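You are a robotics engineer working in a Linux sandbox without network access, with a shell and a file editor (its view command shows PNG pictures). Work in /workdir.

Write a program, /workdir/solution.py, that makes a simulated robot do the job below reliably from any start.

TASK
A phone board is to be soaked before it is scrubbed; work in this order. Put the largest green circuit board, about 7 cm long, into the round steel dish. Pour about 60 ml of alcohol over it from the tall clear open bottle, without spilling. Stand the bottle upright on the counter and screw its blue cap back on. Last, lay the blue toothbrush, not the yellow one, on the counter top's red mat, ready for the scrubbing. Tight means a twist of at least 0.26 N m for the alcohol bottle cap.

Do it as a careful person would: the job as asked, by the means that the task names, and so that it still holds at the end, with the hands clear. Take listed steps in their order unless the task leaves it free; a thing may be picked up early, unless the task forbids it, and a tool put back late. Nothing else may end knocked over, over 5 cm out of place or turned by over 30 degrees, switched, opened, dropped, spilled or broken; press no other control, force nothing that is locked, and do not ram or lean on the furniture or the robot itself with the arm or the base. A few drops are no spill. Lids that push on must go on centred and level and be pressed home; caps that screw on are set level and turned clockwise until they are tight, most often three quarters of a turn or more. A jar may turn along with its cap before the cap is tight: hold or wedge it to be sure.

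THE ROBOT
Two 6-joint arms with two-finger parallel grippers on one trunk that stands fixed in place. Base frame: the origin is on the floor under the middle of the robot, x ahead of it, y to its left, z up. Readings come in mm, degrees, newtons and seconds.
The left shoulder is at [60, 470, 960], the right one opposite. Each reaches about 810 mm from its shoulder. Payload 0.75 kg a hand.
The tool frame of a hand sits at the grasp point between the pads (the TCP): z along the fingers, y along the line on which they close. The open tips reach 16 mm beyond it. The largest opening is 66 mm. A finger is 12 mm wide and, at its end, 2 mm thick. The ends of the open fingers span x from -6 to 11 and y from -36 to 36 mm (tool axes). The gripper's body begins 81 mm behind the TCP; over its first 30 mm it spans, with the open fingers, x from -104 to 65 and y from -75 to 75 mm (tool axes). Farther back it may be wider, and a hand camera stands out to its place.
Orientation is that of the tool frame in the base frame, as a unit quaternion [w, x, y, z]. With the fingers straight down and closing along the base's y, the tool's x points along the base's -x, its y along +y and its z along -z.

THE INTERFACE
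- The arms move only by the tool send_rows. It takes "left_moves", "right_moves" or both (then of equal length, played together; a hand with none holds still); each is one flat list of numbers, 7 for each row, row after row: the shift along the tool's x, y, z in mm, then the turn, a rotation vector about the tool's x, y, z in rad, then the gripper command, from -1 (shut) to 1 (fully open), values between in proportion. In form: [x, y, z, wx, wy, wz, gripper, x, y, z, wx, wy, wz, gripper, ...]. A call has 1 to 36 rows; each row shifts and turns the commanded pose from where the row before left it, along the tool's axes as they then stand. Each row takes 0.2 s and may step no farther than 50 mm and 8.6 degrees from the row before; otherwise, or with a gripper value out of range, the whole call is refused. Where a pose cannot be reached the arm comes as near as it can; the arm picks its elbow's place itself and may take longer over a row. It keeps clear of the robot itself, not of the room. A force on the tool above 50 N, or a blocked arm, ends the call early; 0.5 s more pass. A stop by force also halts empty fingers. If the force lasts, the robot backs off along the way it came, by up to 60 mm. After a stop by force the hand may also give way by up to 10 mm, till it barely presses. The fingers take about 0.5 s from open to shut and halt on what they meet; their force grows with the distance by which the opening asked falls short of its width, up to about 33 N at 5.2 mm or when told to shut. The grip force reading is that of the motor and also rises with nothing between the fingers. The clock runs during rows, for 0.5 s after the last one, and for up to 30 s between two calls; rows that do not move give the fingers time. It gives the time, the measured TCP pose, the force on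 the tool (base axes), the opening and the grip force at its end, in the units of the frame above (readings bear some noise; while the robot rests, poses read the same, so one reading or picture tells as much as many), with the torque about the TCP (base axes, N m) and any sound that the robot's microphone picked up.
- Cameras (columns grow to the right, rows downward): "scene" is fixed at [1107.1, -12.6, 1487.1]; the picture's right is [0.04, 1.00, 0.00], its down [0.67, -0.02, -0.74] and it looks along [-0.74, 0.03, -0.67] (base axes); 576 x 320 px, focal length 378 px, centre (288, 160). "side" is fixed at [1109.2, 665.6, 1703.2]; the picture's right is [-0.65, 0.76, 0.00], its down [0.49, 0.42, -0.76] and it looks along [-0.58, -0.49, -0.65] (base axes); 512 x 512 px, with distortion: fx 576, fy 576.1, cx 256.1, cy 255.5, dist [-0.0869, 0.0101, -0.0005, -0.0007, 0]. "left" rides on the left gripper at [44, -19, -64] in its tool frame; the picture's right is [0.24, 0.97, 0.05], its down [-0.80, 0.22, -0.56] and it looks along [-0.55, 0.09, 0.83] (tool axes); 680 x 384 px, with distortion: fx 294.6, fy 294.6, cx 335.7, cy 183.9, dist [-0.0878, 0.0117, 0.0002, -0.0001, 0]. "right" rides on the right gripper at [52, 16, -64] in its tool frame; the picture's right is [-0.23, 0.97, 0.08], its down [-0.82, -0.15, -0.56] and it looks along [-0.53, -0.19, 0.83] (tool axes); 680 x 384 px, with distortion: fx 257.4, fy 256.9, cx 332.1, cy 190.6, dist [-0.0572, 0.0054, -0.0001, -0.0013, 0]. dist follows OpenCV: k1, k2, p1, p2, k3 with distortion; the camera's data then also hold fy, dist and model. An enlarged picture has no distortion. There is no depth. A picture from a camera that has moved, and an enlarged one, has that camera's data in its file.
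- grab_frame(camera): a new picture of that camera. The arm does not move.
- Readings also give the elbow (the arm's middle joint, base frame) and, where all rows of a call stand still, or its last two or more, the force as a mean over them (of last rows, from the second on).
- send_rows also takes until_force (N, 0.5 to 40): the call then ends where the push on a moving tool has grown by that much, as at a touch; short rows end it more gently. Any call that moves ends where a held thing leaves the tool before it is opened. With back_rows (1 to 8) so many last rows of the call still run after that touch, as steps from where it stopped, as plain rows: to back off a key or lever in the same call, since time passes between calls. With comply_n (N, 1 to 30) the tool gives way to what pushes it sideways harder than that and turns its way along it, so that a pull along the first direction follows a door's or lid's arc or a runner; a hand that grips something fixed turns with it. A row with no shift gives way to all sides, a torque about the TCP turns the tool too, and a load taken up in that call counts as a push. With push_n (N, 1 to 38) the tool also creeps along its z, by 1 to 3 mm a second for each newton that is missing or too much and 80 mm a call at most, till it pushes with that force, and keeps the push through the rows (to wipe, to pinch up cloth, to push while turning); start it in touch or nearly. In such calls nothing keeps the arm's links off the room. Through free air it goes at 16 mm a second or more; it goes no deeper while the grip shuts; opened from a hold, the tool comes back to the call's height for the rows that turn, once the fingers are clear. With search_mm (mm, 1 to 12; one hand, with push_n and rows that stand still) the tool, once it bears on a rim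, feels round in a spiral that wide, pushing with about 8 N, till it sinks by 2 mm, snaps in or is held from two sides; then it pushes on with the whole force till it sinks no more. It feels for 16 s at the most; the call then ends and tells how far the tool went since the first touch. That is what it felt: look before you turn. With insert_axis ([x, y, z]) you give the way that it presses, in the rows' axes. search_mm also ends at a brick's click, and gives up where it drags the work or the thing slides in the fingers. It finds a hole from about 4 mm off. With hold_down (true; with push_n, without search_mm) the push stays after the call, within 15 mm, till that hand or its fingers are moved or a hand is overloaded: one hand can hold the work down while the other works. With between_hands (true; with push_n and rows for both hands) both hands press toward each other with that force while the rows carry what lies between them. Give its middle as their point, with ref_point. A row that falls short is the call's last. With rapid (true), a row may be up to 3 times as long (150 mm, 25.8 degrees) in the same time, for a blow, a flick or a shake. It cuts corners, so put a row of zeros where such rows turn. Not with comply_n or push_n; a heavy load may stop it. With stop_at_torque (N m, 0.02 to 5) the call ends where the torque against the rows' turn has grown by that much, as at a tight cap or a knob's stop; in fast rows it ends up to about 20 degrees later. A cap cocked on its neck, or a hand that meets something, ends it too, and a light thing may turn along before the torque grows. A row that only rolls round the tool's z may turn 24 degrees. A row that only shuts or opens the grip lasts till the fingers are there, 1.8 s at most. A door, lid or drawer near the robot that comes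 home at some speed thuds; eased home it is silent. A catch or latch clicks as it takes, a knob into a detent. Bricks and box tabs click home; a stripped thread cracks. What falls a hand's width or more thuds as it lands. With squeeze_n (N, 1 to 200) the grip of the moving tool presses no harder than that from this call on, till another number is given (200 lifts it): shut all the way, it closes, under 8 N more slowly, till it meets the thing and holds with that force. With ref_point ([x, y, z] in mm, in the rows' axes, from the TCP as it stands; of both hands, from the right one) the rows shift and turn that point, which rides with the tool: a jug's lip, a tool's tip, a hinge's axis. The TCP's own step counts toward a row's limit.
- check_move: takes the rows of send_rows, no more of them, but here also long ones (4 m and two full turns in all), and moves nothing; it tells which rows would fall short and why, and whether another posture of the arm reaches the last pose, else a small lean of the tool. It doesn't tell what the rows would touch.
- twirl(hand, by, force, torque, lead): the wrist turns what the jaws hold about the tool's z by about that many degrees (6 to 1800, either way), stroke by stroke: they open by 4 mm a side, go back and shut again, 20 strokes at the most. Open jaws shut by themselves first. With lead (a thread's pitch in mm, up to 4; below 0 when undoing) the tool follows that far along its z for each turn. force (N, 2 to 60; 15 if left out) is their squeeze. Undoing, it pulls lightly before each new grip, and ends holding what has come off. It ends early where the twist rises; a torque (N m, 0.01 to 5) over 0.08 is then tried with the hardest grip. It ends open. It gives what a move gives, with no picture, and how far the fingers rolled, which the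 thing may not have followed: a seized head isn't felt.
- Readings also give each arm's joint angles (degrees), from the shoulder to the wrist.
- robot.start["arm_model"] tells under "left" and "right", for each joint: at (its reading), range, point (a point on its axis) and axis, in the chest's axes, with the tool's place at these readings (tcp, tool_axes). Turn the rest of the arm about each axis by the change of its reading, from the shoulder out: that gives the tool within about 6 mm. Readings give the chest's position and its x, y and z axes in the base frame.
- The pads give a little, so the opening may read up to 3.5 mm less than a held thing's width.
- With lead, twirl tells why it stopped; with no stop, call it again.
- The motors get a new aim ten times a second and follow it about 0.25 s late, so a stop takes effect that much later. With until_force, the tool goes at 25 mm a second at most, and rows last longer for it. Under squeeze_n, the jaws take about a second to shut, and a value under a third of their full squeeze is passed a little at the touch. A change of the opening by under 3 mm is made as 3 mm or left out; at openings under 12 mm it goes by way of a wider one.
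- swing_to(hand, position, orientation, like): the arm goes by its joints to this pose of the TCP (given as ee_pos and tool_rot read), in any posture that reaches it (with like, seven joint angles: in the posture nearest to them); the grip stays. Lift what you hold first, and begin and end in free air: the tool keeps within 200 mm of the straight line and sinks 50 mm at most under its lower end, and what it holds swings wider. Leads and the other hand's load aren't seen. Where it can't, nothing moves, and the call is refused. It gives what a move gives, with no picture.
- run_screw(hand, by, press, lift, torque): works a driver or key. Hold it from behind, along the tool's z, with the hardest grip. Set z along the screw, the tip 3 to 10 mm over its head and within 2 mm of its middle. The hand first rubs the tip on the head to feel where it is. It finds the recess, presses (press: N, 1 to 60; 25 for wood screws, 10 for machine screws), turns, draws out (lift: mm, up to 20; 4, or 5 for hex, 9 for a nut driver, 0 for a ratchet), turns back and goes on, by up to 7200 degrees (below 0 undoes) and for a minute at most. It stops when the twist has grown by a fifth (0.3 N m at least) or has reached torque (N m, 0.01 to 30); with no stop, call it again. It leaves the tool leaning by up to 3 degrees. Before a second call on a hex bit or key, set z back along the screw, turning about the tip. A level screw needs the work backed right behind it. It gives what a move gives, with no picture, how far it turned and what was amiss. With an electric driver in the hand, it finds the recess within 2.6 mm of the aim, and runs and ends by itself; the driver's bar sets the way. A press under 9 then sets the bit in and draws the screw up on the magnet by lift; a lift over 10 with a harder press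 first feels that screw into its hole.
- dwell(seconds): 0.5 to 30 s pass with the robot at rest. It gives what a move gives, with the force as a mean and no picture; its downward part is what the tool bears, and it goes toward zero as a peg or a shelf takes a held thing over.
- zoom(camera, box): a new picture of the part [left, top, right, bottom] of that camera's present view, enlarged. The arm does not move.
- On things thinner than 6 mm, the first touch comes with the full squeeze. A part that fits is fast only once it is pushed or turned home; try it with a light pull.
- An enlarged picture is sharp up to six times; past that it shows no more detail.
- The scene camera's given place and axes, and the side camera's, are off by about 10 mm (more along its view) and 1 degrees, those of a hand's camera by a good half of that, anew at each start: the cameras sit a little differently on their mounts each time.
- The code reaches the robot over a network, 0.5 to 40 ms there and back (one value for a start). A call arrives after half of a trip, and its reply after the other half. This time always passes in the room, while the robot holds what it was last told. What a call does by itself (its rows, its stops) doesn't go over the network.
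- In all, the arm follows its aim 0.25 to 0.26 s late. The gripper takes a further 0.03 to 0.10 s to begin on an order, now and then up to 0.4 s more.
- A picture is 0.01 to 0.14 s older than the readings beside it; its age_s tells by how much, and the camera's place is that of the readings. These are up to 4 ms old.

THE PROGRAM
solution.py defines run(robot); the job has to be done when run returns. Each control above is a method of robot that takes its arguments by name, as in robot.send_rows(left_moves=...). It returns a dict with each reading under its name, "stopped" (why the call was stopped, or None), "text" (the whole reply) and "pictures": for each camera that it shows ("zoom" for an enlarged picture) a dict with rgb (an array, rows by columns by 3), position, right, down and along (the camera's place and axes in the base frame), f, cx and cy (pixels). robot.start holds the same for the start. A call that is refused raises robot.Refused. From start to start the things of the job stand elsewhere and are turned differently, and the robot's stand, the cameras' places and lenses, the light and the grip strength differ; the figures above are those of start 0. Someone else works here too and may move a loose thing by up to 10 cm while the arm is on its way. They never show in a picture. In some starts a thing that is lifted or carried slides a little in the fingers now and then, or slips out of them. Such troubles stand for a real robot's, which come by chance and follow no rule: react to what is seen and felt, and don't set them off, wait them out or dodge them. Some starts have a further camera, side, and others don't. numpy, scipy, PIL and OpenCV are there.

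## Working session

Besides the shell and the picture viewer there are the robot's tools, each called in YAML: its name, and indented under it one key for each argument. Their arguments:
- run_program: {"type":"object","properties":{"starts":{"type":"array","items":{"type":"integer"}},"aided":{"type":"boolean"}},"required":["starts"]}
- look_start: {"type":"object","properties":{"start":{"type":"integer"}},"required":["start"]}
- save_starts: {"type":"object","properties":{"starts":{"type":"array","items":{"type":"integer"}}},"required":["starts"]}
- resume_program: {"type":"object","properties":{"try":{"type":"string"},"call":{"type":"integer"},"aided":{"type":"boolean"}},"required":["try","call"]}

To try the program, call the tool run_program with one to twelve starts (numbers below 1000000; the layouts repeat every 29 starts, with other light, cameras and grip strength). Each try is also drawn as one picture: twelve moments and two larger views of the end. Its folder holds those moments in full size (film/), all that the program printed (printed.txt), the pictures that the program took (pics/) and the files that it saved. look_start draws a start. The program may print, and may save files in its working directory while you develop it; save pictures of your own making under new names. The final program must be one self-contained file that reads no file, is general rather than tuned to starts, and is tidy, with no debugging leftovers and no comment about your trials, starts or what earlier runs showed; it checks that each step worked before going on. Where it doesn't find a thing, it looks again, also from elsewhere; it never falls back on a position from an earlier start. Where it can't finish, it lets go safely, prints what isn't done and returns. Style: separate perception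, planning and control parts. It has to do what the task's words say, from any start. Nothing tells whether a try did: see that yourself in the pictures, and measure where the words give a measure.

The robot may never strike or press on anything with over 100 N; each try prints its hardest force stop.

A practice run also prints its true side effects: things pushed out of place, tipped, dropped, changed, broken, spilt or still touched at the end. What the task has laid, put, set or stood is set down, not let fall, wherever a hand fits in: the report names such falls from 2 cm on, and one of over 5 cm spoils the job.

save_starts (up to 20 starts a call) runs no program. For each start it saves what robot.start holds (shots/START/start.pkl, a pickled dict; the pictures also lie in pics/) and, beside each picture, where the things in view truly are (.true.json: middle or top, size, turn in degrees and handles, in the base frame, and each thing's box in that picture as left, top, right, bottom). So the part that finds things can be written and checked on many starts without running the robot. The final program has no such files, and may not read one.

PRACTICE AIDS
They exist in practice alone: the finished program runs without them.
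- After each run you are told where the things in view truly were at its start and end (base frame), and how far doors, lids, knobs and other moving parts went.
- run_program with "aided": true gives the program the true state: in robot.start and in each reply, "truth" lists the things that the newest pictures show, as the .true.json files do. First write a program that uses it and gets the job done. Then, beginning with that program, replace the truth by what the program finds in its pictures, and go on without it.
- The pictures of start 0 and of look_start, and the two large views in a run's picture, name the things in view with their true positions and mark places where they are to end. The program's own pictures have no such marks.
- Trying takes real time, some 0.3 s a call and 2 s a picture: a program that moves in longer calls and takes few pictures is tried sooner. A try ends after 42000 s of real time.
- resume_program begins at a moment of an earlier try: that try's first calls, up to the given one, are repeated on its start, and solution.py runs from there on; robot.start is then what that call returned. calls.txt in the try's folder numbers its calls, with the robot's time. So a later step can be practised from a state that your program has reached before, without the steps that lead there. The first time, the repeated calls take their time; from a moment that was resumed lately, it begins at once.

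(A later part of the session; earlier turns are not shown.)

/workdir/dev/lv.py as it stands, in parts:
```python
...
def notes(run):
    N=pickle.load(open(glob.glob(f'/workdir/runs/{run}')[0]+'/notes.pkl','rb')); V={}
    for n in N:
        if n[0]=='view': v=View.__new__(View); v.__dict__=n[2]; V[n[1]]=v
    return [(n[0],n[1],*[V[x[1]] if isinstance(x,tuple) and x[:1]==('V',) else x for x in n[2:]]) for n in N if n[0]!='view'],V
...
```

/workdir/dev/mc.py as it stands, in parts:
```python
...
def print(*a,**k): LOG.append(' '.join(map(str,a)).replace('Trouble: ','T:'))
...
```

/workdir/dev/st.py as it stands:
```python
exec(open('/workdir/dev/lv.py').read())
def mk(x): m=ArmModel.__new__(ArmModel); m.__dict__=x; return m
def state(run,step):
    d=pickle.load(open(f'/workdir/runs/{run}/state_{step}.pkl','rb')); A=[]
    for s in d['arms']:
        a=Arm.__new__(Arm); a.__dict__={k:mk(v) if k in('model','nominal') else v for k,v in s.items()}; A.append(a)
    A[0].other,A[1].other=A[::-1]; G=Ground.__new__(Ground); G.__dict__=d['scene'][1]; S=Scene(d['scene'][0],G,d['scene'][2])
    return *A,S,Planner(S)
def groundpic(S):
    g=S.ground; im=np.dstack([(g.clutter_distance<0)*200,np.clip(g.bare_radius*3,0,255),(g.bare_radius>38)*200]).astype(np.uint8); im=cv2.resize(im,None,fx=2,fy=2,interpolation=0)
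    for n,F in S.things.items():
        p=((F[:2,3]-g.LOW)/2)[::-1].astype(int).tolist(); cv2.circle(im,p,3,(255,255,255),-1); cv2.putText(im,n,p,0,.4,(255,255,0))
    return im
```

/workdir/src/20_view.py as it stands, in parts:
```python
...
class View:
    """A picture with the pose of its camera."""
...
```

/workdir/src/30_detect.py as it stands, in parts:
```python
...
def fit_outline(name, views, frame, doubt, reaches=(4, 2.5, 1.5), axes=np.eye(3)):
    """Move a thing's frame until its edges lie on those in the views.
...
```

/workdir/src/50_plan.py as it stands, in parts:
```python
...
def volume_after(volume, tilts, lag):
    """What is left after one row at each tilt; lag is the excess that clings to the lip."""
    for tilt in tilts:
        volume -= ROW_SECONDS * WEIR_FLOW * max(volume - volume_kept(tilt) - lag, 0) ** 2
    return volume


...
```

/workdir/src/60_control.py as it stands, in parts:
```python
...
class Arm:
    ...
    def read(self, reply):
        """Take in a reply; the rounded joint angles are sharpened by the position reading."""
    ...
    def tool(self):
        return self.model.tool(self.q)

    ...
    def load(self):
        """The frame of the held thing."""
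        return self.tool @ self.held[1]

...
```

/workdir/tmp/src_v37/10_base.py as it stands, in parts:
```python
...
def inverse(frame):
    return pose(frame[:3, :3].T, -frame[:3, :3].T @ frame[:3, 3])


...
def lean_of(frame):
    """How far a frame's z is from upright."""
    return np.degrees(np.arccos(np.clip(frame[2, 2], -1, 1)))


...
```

```bash
cd /workdir && export OMP_NUM_THREADS=1; cat > dev/k1.py <<'E'
exec(open('dev/st.py').read())
D=[]
for d in sorted(glob.glob('runs/03[789]_start*')):
    try: N,V=notes(d[5:]); L,R,S,P=state(d[5:],'pour_alcohol')
    except Exception: continue
    q={}; first=True; own=[]
    for n in N:
        if n[0]=='sent': q[n[2]]=n[4]
        if n[0]=='level': z=n[2]; A=L if z.hand=='right' else R; held=inverse(A.model.tool(q[A.hand]))@n[3]; lev=(z,A.model.tool(q[A.hand]),held,own[-1])
        if n[0]=='fingers' and n[2]=='bottle': own.append(n[-1])
        if n[0]=='confirm' and n[2]=='bottle' and not own: B0=None
        if n[0]=='confirm' and n[2]=='dish' and own: pre=(n[-1],A.model.tool(q[A.hand]),own[-1])
        if n[0]=='top': top=(A.model.tool(q[A.hand]),n[3],lev,pre)
        if n[0]=='true tilt': tt=n[2]
        if n[0]=='POURED': po=n
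        if n[0]=='tilts':
            seen=po[4]
            if d.endswith('038_start136') and first: seen=65
            if d.endswith('038_start130'): seen=None
            if seen is not None and (seen>76 or seen==65):
                dl=min(np.arange(-5,5,.05),key=lambda x:abs(volume_after(po[2],n[2]+x,11)-seen))
                D.append((d[7:8]+d[14:],top,top[1]+dl,tt))
            first=False
pickle.dump([(a,(t[0],t[1],(t[2][0].__dict__,t[2][1],t[2][2],t[2][3].__dict__),(t[3][0].__dict__,t[3][1],t[3][2].__dict__)),b,c) for a,t,b,c in D],open('tmp/tilts.pkl','wb'))
E
python dev/k1.py; cat > dev/k2.py <<'E'
exec(open('dev/st.py').read())
def mv(d): v=View.__new__(View); v.__dict__=d; return v
E=[]
for name,(T,used,(z,Tz,held,oz),(p,Tp,op)),imp,tt in pickle.load(open('tmp/tilts.pkl','rb')):
    z,oz,p,op=map(mv,(z,oz,p,op)); r=[]; s=[]
    for vs,Tv in (([z],Tz),([z,oz],Tz),([p],Tp),([p,op],Tp)):
        F,sup=fit_outline('bottle',vs,Tv@held,[5,5,5,1,4,1],(7,4,2,1.5),Tv[:3,:3]); r.append(lean_of(T@inverse(Tv)@F)-imp); s.append(sup)
    E.append([used-imp,tt-imp,*r]); print(name,np.array(E[-1]).round(1),np.array(s))
E=np.array(E); print(np.median(E,0),E.std(0))
E
python dev/k2.py
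```

```text
7118 [ 0.5 -0.1  0.3  0.3  0.7  0.1] [0.88 0.87 0.75 0.76]
7119 [-0.1 -0.  -0.4 -0.2  0.7  0.1] [0.93 0.89 0.85 0.86]
7119 [ 0.2  0.7 -0.   0.5  1.7  0.2] [0.9  0.87 0.86 0.85]
7120 [ 0.4  0.5 -0.   0.7 -0.4 -0.7] [0.82 0.82 0.91 0.62]
7121 [-1.5 -0.5 -1.4 -1.3 -1.1 -2.1] [0.86 0.86 0.96 0.86]
7121 [-1.  -0.7 -1.2 -1.  -0.5 -1.4] [0.86 0.87 0.96 0.9 ]
7122 [-0.2 -0.7 -0.2 -0.2  0.2  0.4] [0.87 0.85 0.95 0.88]
7122 [ 0.  -0.1 -0.1 -0.2  0.3  0.3] [0.87 0.87 0.93 0.88]
7123 [-0.  -0.4 -0.2 -0.3 -0.2  0.2] [0.9  0.83 0.98 0.9 ]
7127 [-0.6 -0.3  0.2 -0.4  1.   1. ] [0.87 0.82 0.8  0.76]
7127 [-0.9 -0.2 -0.2 -0.2  1.1  0.4] [0.87 0.87 0.84 0.77]
7128 [-0.9  0.1 -0.  -0.3  1.5  0. ] [0.86 0.72 0.85 0.76]
7131 [-0.1  0.4  0.2  0.1 -0.6  0.1] [0.92 0.87 0.92 0.91]
7131 [ 1.6 -0.1  0.5  0.1 -0.8  0.2] [0.93 0.86 0.94 0.92]
7131 [ 1.4  0.6  0.4  0.3 -1.2 -0. ] [0.96 0.93 0.93 0.91]
8120 [ 0.3  0.2 -0.1  0.5  0.4 -0.8] [0.84 0.81 0.95 0.77]
8131 [-0.1 -0.6  0.3 -0.   0.3  0.2] [0.92 0.91 0.78 0.77]
8131 [0.2 0.4 0.6 0.  0.9 0.7] [0.92 0.91 0.82 0.79]
8132 [-0.1 -0.4  0.1 -0.   0.7  0.4] [0.89 0.87 0.88 0.88]
8133 [-0.2 -0.2 -0.8 -1.   1.7  3.1] [0.84 0.81 0.93 0.77]
8133 [-0.3 -0.6 -0.9 -1.   0.4 -0.7] [0.87 0.8  0.95 0.91]
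8134 [-0.5 -0.5 -0.2 -0.6 -0.1  0.1] [0.91 0.89 0.83 0.82]
8134 [-0.1 -0.   0.1 -0.5  0.   0.2] [0.89 0.86 0.85 0.84]
8135 [-0.1 -0.1 -0.6 -0.5 -0.4 -0.3] [0.84 0.88 0.97 0.93]
8136 [-3.4 -0.6 -0.2 -0.2  0.3  0.5] [0.89 0.7  0.91 0.84]
8137 [ 0.  -0.2  0.2  0.4  0.2  0.4] [0.88 0.81 0.92 0.81]
9124 [-0.1 -0.2  5.5  5.  -0.1  1.6] [0.93 0.91 0.78 0.65]
9124 [ 0.  -0.3  4.2  4.   0.9 -0.5] [0.92 0.91 0.78 0.48]
9125 [ 0.  -0.4 -0.9 -0.7 -0.8 -0.8] [0.89 0.88 0.97 0.95]
9125 [ 0.1 -0.1 -0.9 -0.8 -0.7 -0.7] [0.89 0.88 0.98 0.92]
9131 [ 0.1 -0.4  0.4 -0.   0.8  0.6] [0.91 0.91 0.78 0.76]
9131 [0.3 0.4 0.6 0.3 0.9 0.7] [0.93 0.93 0.82 0.79]
9138 [ 0.  -0.3  0.5  0.1  1.   0.5] [0.89 0.89 0.84 0.82]
9138 [ 0.2 -0.4  0.7  0.   1.3  0.6] [0.89 0.9  0.82 0.8 ]
9139 [ 0.1 -0.5  0.  -0.1  1.2  0.3] [0.9  0.92 0.84 0.87]
9139 [ 0.3  0.4  0.2 -0.1  1.1  0.4] [0.9  0.92 0.84 0.85]
9140 [0.2 0.3 0.3 0.3 0.9 1.5] [0.9  0.67 0.85 0.86]
9140 [ 0.   0.5 -0.2 -0.2  0.8  1.3] [0.89 0.76 0.84 0.87]
9141 [-0.2 -0.4 -0.1 -0.5  0.7 -0.1] [0.9  0.87 0.77 0.8 ]
9141 [-0.2  0.1 -0.3 -0.5  0.4 -0.3] [0.89 0.89 0.83 0.81]
9142 [ 0.3 -0.3 -0.3 -0.1  1.6  0.5] [0.89 0.89 0.85 0.88]
9142 [0.6 0.1 0.2 0.3 1.9 0.8] [0.9  0.87 0.88 0.88]
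9143 [-0.7  0.1 -0.4 -0.7 -0.4 -0.3] [0.89 0.8  0.87 0.86]
9144 [-0.3 -0.5  1.5  1.6  0.6  0.6] [0.89 0.64 0.85 0.62]
9144 [ 0.  -0.1  0.2 -0.   0.3  0.2] [0.88 0.88 0.87 0.89]
[ 0.   -0.16 -0.02 -0.08  0.41  0.23] [0.72 0.36 1.14 1.1  0.77 0.81]
```

```bash
cd /workdir && ls && wc -l src/*.py && cat src/40_level.py
```

```text
dev
pics
runs
shots
solution.py
src
start0
tmp
   242 src/10_base.py
   209 src/20_view.py
   370 src/30_detect.py
    62 src/40_level.py
   542 src/50_plan.py
   310 src/60_control.py
   562 src/70_job.py
  2297 total

# The millilitres whose level shows between the label's stripes.
LEVEL_RANGE = (78.0, 195.0)


def far_wall(view, bottle, angles, heights):
    """The inside of the bottle's far wall, seen through its shoulder and rolled out flat.

    Returns its log colours (heights by angles) and a mask of what is in sight.
    """
    eye = apply(inverse(bottle), view.eye)
    around, z = np.meshgrid(np.radians(heading(-eye) + angles), heights)
    radius = BOTTLE_RADIUS - BOTTLE_WALL / 2
    points = np.stack([radius * np.cos(around), radius * np.sin(around), z], -1)
    rays = eye - points
    across = -2 * (points * rays)[..., :2].sum(-1) / (rays[..., :2] ** 2).sum(-1)
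    over_label = z + across * rays[..., 2] > TOP_STRIPE[1] + 1
    pixels = view.project(apply(bottle, points)).astype(np.float32)
    logs = np.log(cv2.remap(view.rgb, pixels, None, cv2.INTER_CUBIC) + np.float32(10))
    return logs, over_label & np.isfinite(view.sample("dark", pixels))


def line_scores(evidence, angles, step):
    """For each row of a rolled-out wall, the mean evidence along its best slanted circle."""
    rows, columns = np.indices(evidence.shape, np.float32)
    scores = []
    for slant in np.arange(-3, 3.1, 0.25) / step:
        lines = cv2.remap(evidence.astype(np.float32), columns,
                          rows + np.float32(slant * np.sin(np.radians(angles))), cv2.INTER_LINEAR)
        scores.append(np.nansum(lines, 1) / (np.isfinite(lines).sum(1) + 0.2 * len(angles)))
    return np.max(scores, 0)


def volume_seen(view, bottle, step=0.2):
    """The millilitres in the upright bottle; None if they don't show clearly.

    The label hides the level from the side. From above, the liquid shows against the far
    wall as a step to a lighter, greener shade, which is measured from the label's top stripe.
    """
    bottle, support = fit_outline("bottle", [view], bottle, [3, 3, 3, 2, 2, 0], (7, 4, 2, 1.5))
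    angles, heights = np.arange(-50, 50, 0.5), np.arange(16, 92, step)
    logs, in_sight = far_wall(view, bottle, angles, heights)

    def drop(picture, mm, columns):
        return -ndimage.gaussian_filter(picture, (mm / step, columns), (1, 0)) / step

    light = ndimage.gaussian_filter(logs.mean(2), 1)
    stripe = line_scores(ramp(drop(light, 0.5, 1), 0, 1), angles, step)
    stripe = heights[np.argmax(stripe * (np.abs(heights - TOP_STRIPE[0]) < 3))]
    volumes = (heights + TOP_STRIPE[0] - stripe - 2) * np.pi * (BOTTLE_RADIUS - BOTTLE_WALL) ** 2 / 1000
    unlettered = cv2.morphologyEx(light, cv2.MORPH_CLOSE,
                                  cv2.getStructuringElement(cv2.MORPH_ELLIPSE, (15, 15)))
    evidence = (np.clip(drop(unlettered, 0.4, 2) / 0.12, -1, 1)
                + np.clip(drop(logs @ [-1, 1.4, -0.4], 1, 4) / 0.025, -1, 1))
    scores = line_scores(np.where(in_sight, evidence, np.nan), angles, step)
    scores *= scores == ndimage.maximum_filter1d(scores, 25)
    scores *= np.searchsorted(LEVEL_RANGE, volumes) == 1
    volume, margin = volumes[scores.argmax()], scores.max() - np.sort(scores)[-2]
    note("wall", support, stripe, volume, scores.max(), margin, lambda: (logs, in_sight, drop(unlettered, 0.4, 2), drop(logs @ [-1, 1.4, -0.4], 1, 4), scores))
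    return volume if support > 0.5 and margin > 0.25 else None
```

```bash
cd /workdir && cat src/70_job.py
```

```text
class Worker:
    """The skills of both arms together: looking, reaching, taking hold and putting down."""

    def __init__(self, robot):
        self.robot = robot
        self.arms = self.left, self.right = [Arm(robot, hand) for hand in HANDS]
        self.left.other, self.right.other = self.right, self.left
        self.scene = Scene()
        self.plan = Planner(self.scene)
        self.surveys = 0
        self.origins = {}       # where each thing was last taken from
        self.mislaid = set()    # things that have to be looked for
        self.trusted = set()    # things that a search found in place after all

    # ---- looking ---------------------------------------------------------------------

    def survey(self):
        """Look at the counter from all round, calibrate the arms and find the things."""
        views, rise = [], 15 * self.surveys * UP
        self.surveys += 1
        for arm in self.arms:
            arm.swing(rest_posture(arm))
        for arm in self.arms:
            for place in SURVEY:
                q = arm.nominal.solve(shifted(mirrored(arm.hand, *place), rise), arm.q)
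                if q is not None:
                    arm.follow([q], 44, 7.8)
                    views.append(arm.look())
            arm.follow([rest_posture(arm)], 44, 7.8)
        models, points, miss = calibrate(self.robot.start, views)
        note("calibrated", miss, len(points))
        if miss > 0.8:
            raise Trouble("the arms' pictures don't agree")
        for view in views:
            arm = self.arms[HANDS.index(view.hand)]
            arm.model = models[arm.hand]
            view.frame, view.blockers = arm.model.camera(view.q), arm.blockers(view.q, view.gap)[:4]
        self.scene = read_scene(views, points)
        self.plan = Planner(self.scene)
        for name in sorted(LEAST_MATCH.keys() - self.scene.things.keys()):
            self.seek(name)

    def seek(self, name):
        """Look for a thing from several sides: near where it was, then all over the counter."""
        free = [arm for arm in self.arms if not arm.held]
        if not free:
            raise Trouble(f"no hand is free to look for the {name}")
        self.go_to_rest(*[arm for arm in self.arms if not arm.holds("bottle")])
        before = self.scene.things.get(name)
        found = None
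        if before is not None:
            with suppress(Trouble):
                found = self.seek_near(name, before, free)
        if found is None:
            views = []
            for arm in free:
                self.go_to_rest(*free)
                for q in self.plan.round_trip(arm):
                    self.go(arm, q)
                    views.append(arm.look())
            found = locate(name, views, self.scene.counter)
        if found is None:
            raise Trouble(f"the {name} is nowhere to be seen")
        self.scene.things[name] = found
        self.mislaid.discard(name)
        self.trusted.discard(name)
        if before is not None and max(apart(found, before)) < 6:
            self.trusted.add(name)
        self.go_to_rest(*free)

    def seek_near(self, name, before, arms):
        near, views, found = before[:3, 3], [], None
        arm = min(arms, key=lambda arm: norm(arm.model.shoulder - near))
        while found is None and len(views) < 3:
            avoid = [heading(near - view.eye) for view in views]
            self.go(arm, self.plan.vantage(arm, near, 62, 340, avoid))
            views.append(arm.look())
            if len(views) > 1:
                found = locate(name, views, self.scene.counter, near, 150)
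        return confirm(name, views, before) if found is None else found

    def recheck(self, arm, name, view=None):
        """Look again at a thing and correct its place; returns the small correction as a frame."""
        before = self.scene.things[name]
        found = confirm(name, [view or arm.look()], before)
        if found is None and name in self.trusted:
            found = before
        if found is None or max(apart(found, before)) > 11:
            self.mislaid.add(name)
            raise Trouble(f"the {name} isn't where it was")
        self.scene.things[name] = found
        return found @ inverse(before)

    def watch(self, arm, name, dip, distance):
        """A picture from some way off that shows a thing in its known place."""
        self.go(arm, self.plan.vantage(arm, self.scene.things[name][:3, 3], dip, distance))
        arm.open_to(WIDEST_GAP)
        view = arm.look()
        self.recheck(arm, name, view)
        return view

    @staticmethod
    def check_load(arm):
        """See how the held thing sits in the fingers; tells whether that showed clearly."""
        found = in_fingers(arm.held[0], [arm.look(at_load=True)], arm.load, arm.tool)
        if found is not None:
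            arm.held = arm.held[0], inverse(arm.tool) @ found
        return found is not None

    # ---- moving and handling ---------------------------------------------------------

    def go(self, arm, q):
        if np.abs(q - arm.goal).max() > 0.05:
            arm.travel(self.plan.route(arm, q), *((24, 6) if arm.held else (38, 7.5)))

    def go_to_rest(self, *arms):
        for arm in arms:
            self.go(arm, self.plan.waiting(arm))
            if not arm.held:
                arm.open_to(WIDEST_GAP)

    def come_to(self, arm, name, choice):
        """Go to where a chosen approach to a thing begins; returns the pose in which it ends."""
        if choice.q is None:
            raise Trouble(f"the {arm.hand} hand can't get at the {name}")
        self.go(arm, choice.q)
        return self.recheck(arm, name) @ choice.tool

    def holder(self, name):
        return next((arm for arm in self.arms if arm.holds(name)), None)

    def take_hold(self, arm, name):
        self.trusted.discard(name)
        arm.take_hold(name, self.scene.things[name])
        self.origins[name] = self.scene.things.pop(name)

    def pick_up(self, arm, name):
        """Take the board, the cap or the brush from above."""
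        arm.open_to(HANDLING[name].look_gap)
        tool = self.come_to(arm, name, self.plan.pick(arm, name))
        arm.open_to(HANDLING[name].take_gap)
        arm.line(shifted(tool, 22 * UP))
        if name != "board":
            tool = self.recheck(arm, name) @ tool
        if name == "cap":
            arm.creep(tool, 0.9)
        else:
            arm.creep(shifted(tool, 5 * UP), 1.1)
            arm.touch_down(tool)
        self.take_hold(arm, name)
        arm.line(shifted(arm.tool, 25 * UP), mm=8)

    def grip_bottle(self, arm, choice):
        arm.open_to(WIDEST_GAP)
        tool = self.come_to(arm, "bottle", choice)
        arm.line(shifted(tool, -44 * unit(tool[:3, 2] * [1, 1, 0])))
        arm.creep(self.recheck(arm, "bottle") @ tool, 2.5)
        self.take_hold(arm, "bottle")

    def carry_bottle(self, arm, frame):
        """Carry the upright bottle to a frame, making up for what it slides in the fingers."""
        path = self.plan.carry(arm, arm.goal, arm.grasp, frame)
        if path is None:
            raise Trouble("there is no free way for the bottle")
        arm.follow(path, 12, 4)
        self.check_load(arm)
        arm.line(frame @ arm.grasp)

    def put_down(self, arm, frame):
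        """Set the held thing down at a frame on the counter."""
        hover = shifted(frame, HANDLING[arm.held[0]].hover * UP)
        if arm.holds("bottle"):
            self.carry_bottle(arm, hover)
        else:
            self.go(arm, posture_for(arm, hover @ arm.grasp))
        arm.creep(shifted(frame, 7 * UP) @ arm.grasp, 3)
        arm.touch_down(frame @ arm.grasp)
        self.let_go(arm, self.scene.counter)

    def let_go(self, arm, z):
        """Open the fingers on a thing that rests at height z, and draw the hand back."""
        name = arm.held[0]
        self.scene.things[name] = levelled(arm.load, z)
        arm.open_to(HANDLING[name].free_gap)
        self.draw_back(arm)

    def draw_back(self, arm):
        """Bring a hand into free air: back from round the bottle, or else upward."""
        aside = norm((self.scene.things.get("bottle", pose()) - arm.tool)[:2, 3])
        if lean_of(arm.tool) < 125 and aside < 66:
            arm.open_to(WIDEST_GAP)
            arm.line(backed_off(arm.tool, 72 - aside), mm=10)
        elif arm.tool[2, 3] < self.scene.counter + 190:
            arm.follow(lifting(arm, 45), 10, 4)
        arm.regain_aim()

    # ---- after a Trouble -------------------------------------------------------------

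    def free_hands(self):
        """Take stock of what the hands still hold and bring them into free air."""
        for arm in (self.right, self.left):
            arm.read(arm.call(self.robot.dwell, seconds=1))
            if arm.lost_load:
                self.mislaid.add(arm.held[0])
                self.let_go(arm, self.scene.counter)
            elif not arm.holds("bottle"):
                if not arm.held and arm.grip == -1:
                    arm.open_to(min(arm.gap + 12, WIDEST_GAP))
                self.draw_back(arm)
            elif lean_of(arm.load) > 25:
                arm.line(levelled(arm.load, self.scene.counter + 60) @ arm.grasp)

    def recover(self):
        if self.scene.ground:
            self.free_hands()
            for name in sorted(self.mislaid - {"board"}):
                self.seek(name)

    def give_up(self):
        """Put what the hands hold back where it was, and draw them clear."""
        if not self.scene.ground:
            return
        with suppress(Trouble):
            self.free_hands()
        for arm in (self.right, self.left):
            with suppress(Trouble):
                if arm.held and arm.held[0] in self.scene.things:
                    self.let_go(arm, self.scene.counter)
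                elif arm.held:
                    self.put_down(arm, self.origins[arm.held[0]])
                self.go_to_rest(arm)


# ======================================================================================
# The job
# ======================================================================================

# In ml. The first part of the dose shows how the bottle pours, so that the rest comes out right;
# it leaves a level that is still plain to see.
DOSE, FIRST_PART, LEAST_DOSE, PLAIN_LEVEL = 60.0, (15.0, 38.0), 54.0, 94.0
# The twist to be read in N m, which has the wrist's friction in it, and the least turn of a
# cap that has run down its thread.
CAP_TWIST, LEAST_CAP_TURN = 0.52, 190.0
CAP_SEAT = 9.0
ATTEMPTS = 8


class Job(Worker):
    """The steps of the job. Each checks its result and can be begun anew after a Trouble."""

    def __init__(self, robot):
        super().__init__(robot)
        self.full = self.volume = None
        self.lag, self.swept, self.poor_sights = LIP_LAG, [], []
        self.cap_turn, self.cap_jams = 0.0, 0

    def attempt(self, step):
        """Try a step, several times if need be; tells whether it got done."""
        note("step", step.__name__, self)
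        self.trusted.clear()
        for count in range(ATTEMPTS):
            try:
                if count:
                    self.recover()
                step()
                return True
            except (Trouble, ValueError, cv2.error) as trouble:
                note("TROUBLE", str(trouble), type(trouble).__name__)
                print(f"Trouble: {trouble}.")
        return False

    # ---- board -----------------------------------------------------------------------

    def put_board_in_dish(self):
        arm = self.holder("board")
        if arm is None:
            if "board" in self.origins and self.board_is_in(self.left):
                return
            if "board" in self.mislaid:
                self.seek("board")
            arm = min(self.arms, key=lambda arm: self.plan.pick(arm, "board"))
            self.go_to_rest(arm.other)
            self.pick_up(arm, "board")
        tool = self.come_to(arm, "dish", self.plan.place(arm, "board", arm.grasp))
        arm.creep(shifted(tool, DISH_HEIGHT * UP), 2)
        arm.line(self.recheck(arm, "dish") @ tool, mm=5, free=False)
        note("lowered", (arm.tool - tool)[:3, 3], lean_of(arm.load), arm)
        if arm.tool[2, 3] > tool[2, 3] + 8:
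            raise Trouble("the board doesn't go into the dish")
        self.mislaid.add("board")
        self.let_go(arm, self.scene.counter)
        if not self.board_is_in(arm):
            raise Trouble("the board isn't in the dish")

    def board_is_in(self, arm):
        self.go_to_rest(arm.other)
        view = self.watch(arm, "dish", 72, 250)
        note("in dish", view)
        inside = board_in_dish(view, self.scene.things["dish"])
        if inside:
            del self.scene.things["board"]
        return inside

    # ---- alcohol ---------------------------------------------------------------------

    def pour_alcohol(self):
        if self.full and self.full - self.volume >= LEAST_DOSE:
            return
        arm = self.holder("bottle") or self.take_bottle(to_pour=True)
        frames = self.bring_to_dish(arm)
        if self.full is None:
            self.volume = self.full = self.measure(arm, *LEVEL_RANGE)
            if self.full is None:
                raise Trouble("the level in the bottle can't be seen")
        for _ in range(3):
            dose = DOSE if self.volume < self.full else np.clip(self.full - PLAIN_LEVEL, *FIRST_PART)
            tilts = self.tip(arm, frames, self.full - dose)
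            before, self.volume = self.volume, volume_after(self.volume, tilts, self.lag)
            seen = self.measure(arm, self.volume - 25, min(self.volume + 35, before + 3),
                                3 if self.volume > LEVEL_RANGE[0] + 3 else 1)
            note("POURED", before, self.volume, seen, max(tilts), self.lag, lambda: tilts)
            if seen is not None:
                self.volume, self.lag = seen, lag_shown(before, tilts, seen)
            if self.full - self.volume >= LEAST_DOSE:
                print(f"Poured {self.full - self.volume:.0f} ml.")
                return
        raise Trouble(f"only {self.full - self.volume:.0f} ml are poured")

    def take_bottle(self, to_pour):
        self.go_to_rest(*self.arms)
        spots, choices = self.plan.capping_spots(self.left), {self.right: NO_WAY}
        for arm in (self.right, self.left):
            if not arm.held and min(choices.values()).cost > 25:
                choices[arm] = self.plan.take_bottle(arm, spots, to_pour)
        arm = min(choices, key=choices.get)
        if choices[arm] == NO_WAY:
            if to_pour:
                self.move_bottle()
            raise Trouble("neither hand could work with the bottle where it stood")
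        self.grip_bottle(arm, choices[arm])
        return arm

    def move_bottle(self):
        self.plan.shunned.append(self.scene.things["bottle"][:3, 3])
        self.take_bottle(to_pour=False)
        self.stand_bottle()

    def bring_to_dish(self, arm):
        """Hold the bottle upright beside the dish; returns its frames by tilt for the pour."""
        self.go_to_rest(arm.other)
        self.check_load(arm)
        _, frames = self.plan.pour(arm, arm.goal, arm.grasp)
        if frames is None:
            self.stand_bottle()
            raise Trouble("the bottle has to be taken anew to reach the dish")
        self.carry_bottle(arm, frames(0))
        self.swept = arm.path([frames(tilt) @ arm.grasp for tilt in range(0, 97, 8)])[::2]
        self.post_lookout(arm)
        return frames

    def post_lookout(self, arm):
        """Bring the other hand to where it sees both the bottle in this one and the dish."""
        self.go(arm.other, self.plan.vantage(
            arm.other, apply(arm.load, 70 * UP), 52, 250, self.poor_sights, self.swept,
            apply(self.scene.things["dish"], DISH_HEIGHT * UP)))

    def measure(self, arm, least, most, looks=3):
        """The millilitres in the bottle that this arm holds upright, seen by the other; or None."""
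        for count in range(looks):
            if count:
                self.post_lookout(arm)
            view = arm.other.zoom(apply(arm.load, 1.15 * SKINS["bottle"]))
            note("level", view, arm.load)
            volume = volume_seen(view, arm.load)
            if volume is not None and least < volume < most:
                return volume
            self.poor_sights.append(heading(arm.load[:3, 3] - view.eye))
        return None

    def tip(self, arm, frames, rest):
        """Pour down to a rest and right the bottle again; returns the rows' tilts."""
        way_in, way_out = dose_tilts(self.volume, rest, self.lag)
        tilt = 0

        def turn_to(goal):
            tilts = np.linspace(tilt, goal, int(abs(goal - tilt) / 6) + 2)[1:]
            arm.line(*[frames(t) @ arm.grasp for t in tilts])
            self.check_load(arm)
            if max(apart(arm.load, frames(goal))) > 3:
                arm.line(frames(goal) @ arm.grasp, mm=5, degrees=2)
            return goal

        def rows(tilts):
            arm.play([arm.path([frames(t) @ arm.grasp])[-1] for t in tilts])
            return tilts[-1]

        try:
            for goal in (30, way_in[0] - 2):
                tilt = turn_to(goal)
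                self.recheck(arm.other, "dish")
            tilt = rows(way_in)
            error = lean_of(arm.load) - tilt
            note("top", tilt, lean_of(arm.load), arm)
            tilt = rows(way_out)
        finally:
            turn_to(0)
        return np.add([*way_in, *way_in[-1:] * PAUSE_ROWS, *way_out], error)

    def stand_bottle(self):
        arm = self.holder("bottle")
        if arm:
            self.go_to_rest(arm.other)
            self.check_load(arm)
            frame = self.plan.stand(arm, arm.goal, arm.grasp, self.plan.capping_spots(self.left))
            self.put_down(arm, self.origins["bottle"] if frame is None else frame)
            self.recheck(arm, "bottle")

    # ---- cap -------------------------------------------------------------------------

    def screw_cap_on(self):
        holder, capper = self.left, self.right
        if self.scene.on_counter("cap") or not (holder.held and self.scene.on_counter("bottle")):
            self.get_ready_to_cap(holder, capper)
        if capper.held and not any(self.seat_cap(capper) for _ in range(3)):
            self.leave_bottle(holder)
            self.put_down(capper, self.origins["cap"])
            raise Trouble("the cap doesn't go onto the neck")
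        if not any(self.turn_cap(capper) for _ in range(3)):
            raise Trouble("the cap doesn't get tight")
        self.leave_bottle(holder)

    def leave_bottle(self, holder):
        self.go_to_rest(holder.other)
        if holder.held:
            self.let_go(holder, self.scene.counter)
        self.go_to_rest(holder)

    def get_ready_to_cap(self, holder, capper):
        """Take the cap in one hand and the standing bottle in the other, moving it if need be."""
        if not self.scene.on_counter("bottle"):
            self.stand_bottle()
        self.leave_bottle(holder)
        if self.plan.capping_cost(holder) == np.inf:
            if capper.held:
                self.put_down(capper, self.origins["cap"])
            self.move_bottle()
        if self.scene.on_counter("cap"):
            self.go_to_rest(holder)
            self.pick_up(capper, "cap")
        if not self.plan.reaches_neck(capper):
            self.move_bottle()
        self.go_to_rest(capper)
        self.grip_bottle(holder, self.plan.steady(holder))
        self.scene.things["bottle"] = levelled(holder.load, self.scene.counter)

    def seat_cap(self, arm):
        """Set the cap on the neck and let go of it; tells whether it went on.

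        It fits too closely to be set on straight. So its lowered edge is drawn against the
        neck, which centres it, and then it is tipped level.
        """
        bottle = self.scene.things["bottle"]

        def over(height, tilt=0, slide=0):
            return capping(arm.model.shoulder, bottle, arm.held[1][:3, 3], height, tilt, slide)

        self.go(arm, posture_for(arm, over(HANDLING["cap"].hover)))
        arm.squeeze_hard()
        self.check_load(arm)
        arm.creep(over(13), 4)
        bottle = centre_on_neck(arm.look(), bottle)
        arm.line(over(9), over(6, 18, 3))
        arm.creep(over(-2.5, 18, 3), 2.5)
        arm.line(over(-3, 18, -3), mm=1.5, free=False)
        arm.line(over(-3.5, 8, -3), over(-5, 0, -2), mm=1.5, degrees=2, free=False)
        arm.line(over(-7), mm=2, free=False)
        note("hooked", (arm.tool - over(0))[:3, 3], arm)
        if arm.tool[2, 3] < over(-3)[2, 3]:
            arm.touch_down(over(-CAP_SEAT), 4)
            note("seated", (arm.tool - over(0))[:3, 3], arm)
            if arm.tool[2, 3] + cap_rise(arm.look(at_load=True), arm.load) < over(-5)[2, 3]:
                self.scene.things["cap"], self.cap_turn = levelled(arm.load, arm.load[2, 3]), 0.0
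                arm.open_to(HANDLING["cap"].free_gap)
                return True
        self.draw_back(arm)
        return False

    def turn_cap(self, arm):
        """Grip the seated cap anew and turn it by one stroke; tells whether it ended tight."""
        lip_at_cap = shifted(self.scene.things["cap"], -BOTTLE_HEIGHT * UP)
        tool = capping(arm.model.shoulder, lip_at_cap, CAP_IN_TOOL, 0)
        note("regrip", (arm.tool - tool)[:3, 3], apart(arm.tool, tool)[1], arm)
        if max(apart(arm.tool, tool)) > 3:
            arm.open_to(HANDLING["cap"].take_gap)
            self.go(arm, posture_for(arm, shifted(tool, 30 * UP)))
            self.check_cap(arm)
            arm.creep(tool)
        arm.shut_on("cap")
        arm.squeeze_hard()
        wound = arm.q[5]
        tight = any(arm.screw_home(CAP_TWIST) for _ in range(3))
        self.cap_turn += arm.q[5] - wound
        note("turned", tight, self.cap_turn, arm)
        if tight and self.cap_turn < LEAST_CAP_TURN and self.cap_jams < 2:
            arm.roll(wound - arm.q[5] - 10, 24)
            tight, self.cap_turn, self.cap_jams = False, 0.0, self.cap_jams + 1
        arm.open_to(HANDLING["cap"].take_gap)
        self.draw_back(arm)
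        self.check_cap(arm)
        return tight

    def check_cap(self, arm):
        cap = self.scene.things["cap"]
        if not cap_on_neck(arm.look(), cap):
            self.scene.things["cap"] = levelled(cap, self.scene.counter)
            self.mislaid.add("cap")
            raise Trouble("the cap isn't on the bottle")

    # ---- brush -----------------------------------------------------------------------

    def lay_brush_on_mat(self):
        arm = self.right
        if not arm.held:
            if "brush" in self.origins and self.brush_is_on_mat(arm):
                return
            self.pick_up(arm, "brush")
        choice = self.plan.place(arm, "brush", arm.grasp)
        if choice.q is None:
            self.put_down(arm, self.origins["brush"])
            raise Trouble("the mat is out of reach")
        self.go(arm, choice.q)
        if mat_share(arm.look(), levelled(choice.tool @ arm.held[1], self.scene.counter)) < 0.6:
            self.mislaid.add("mat")
            raise Trouble("the mat was moved")
        arm.creep(shifted(choice.tool, 8 * UP), 3)
        arm.touch_down(choice.tool)
        self.let_go(arm, self.scene.counter + MAT_THICKNESS)
        if not self.brush_is_on_mat(arm):
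            raise Trouble("the brush isn't on the mat")

    def brush_is_on_mat(self, arm):
        view = self.watch(arm, "brush", 62, 300)
        note("on mat", view)
        self.go_to_rest(arm)
        return mat_share(view, self.scene.things["brush"]) > 0.85


def run(robot):
    job = Job(robot)
    steps = [(job.survey, "find the things"),
             (job.put_board_in_dish, "put the board into the dish"),
             (job.pour_alcohol, "pour the alcohol over it"),
             (job.stand_bottle, "stand the bottle on the counter"),
             (job.screw_cap_on, "screw its cap on"),
             (job.lay_brush_on_mat, "lay the blue toothbrush on the mat")]
    for index, (step, _) in enumerate(steps):
        if not job.attempt(step):
            job.give_up()
            print("Not done: " + "; ".join(aim for _, aim in steps[index:]) + ".")
            return
    print("Done.")
```

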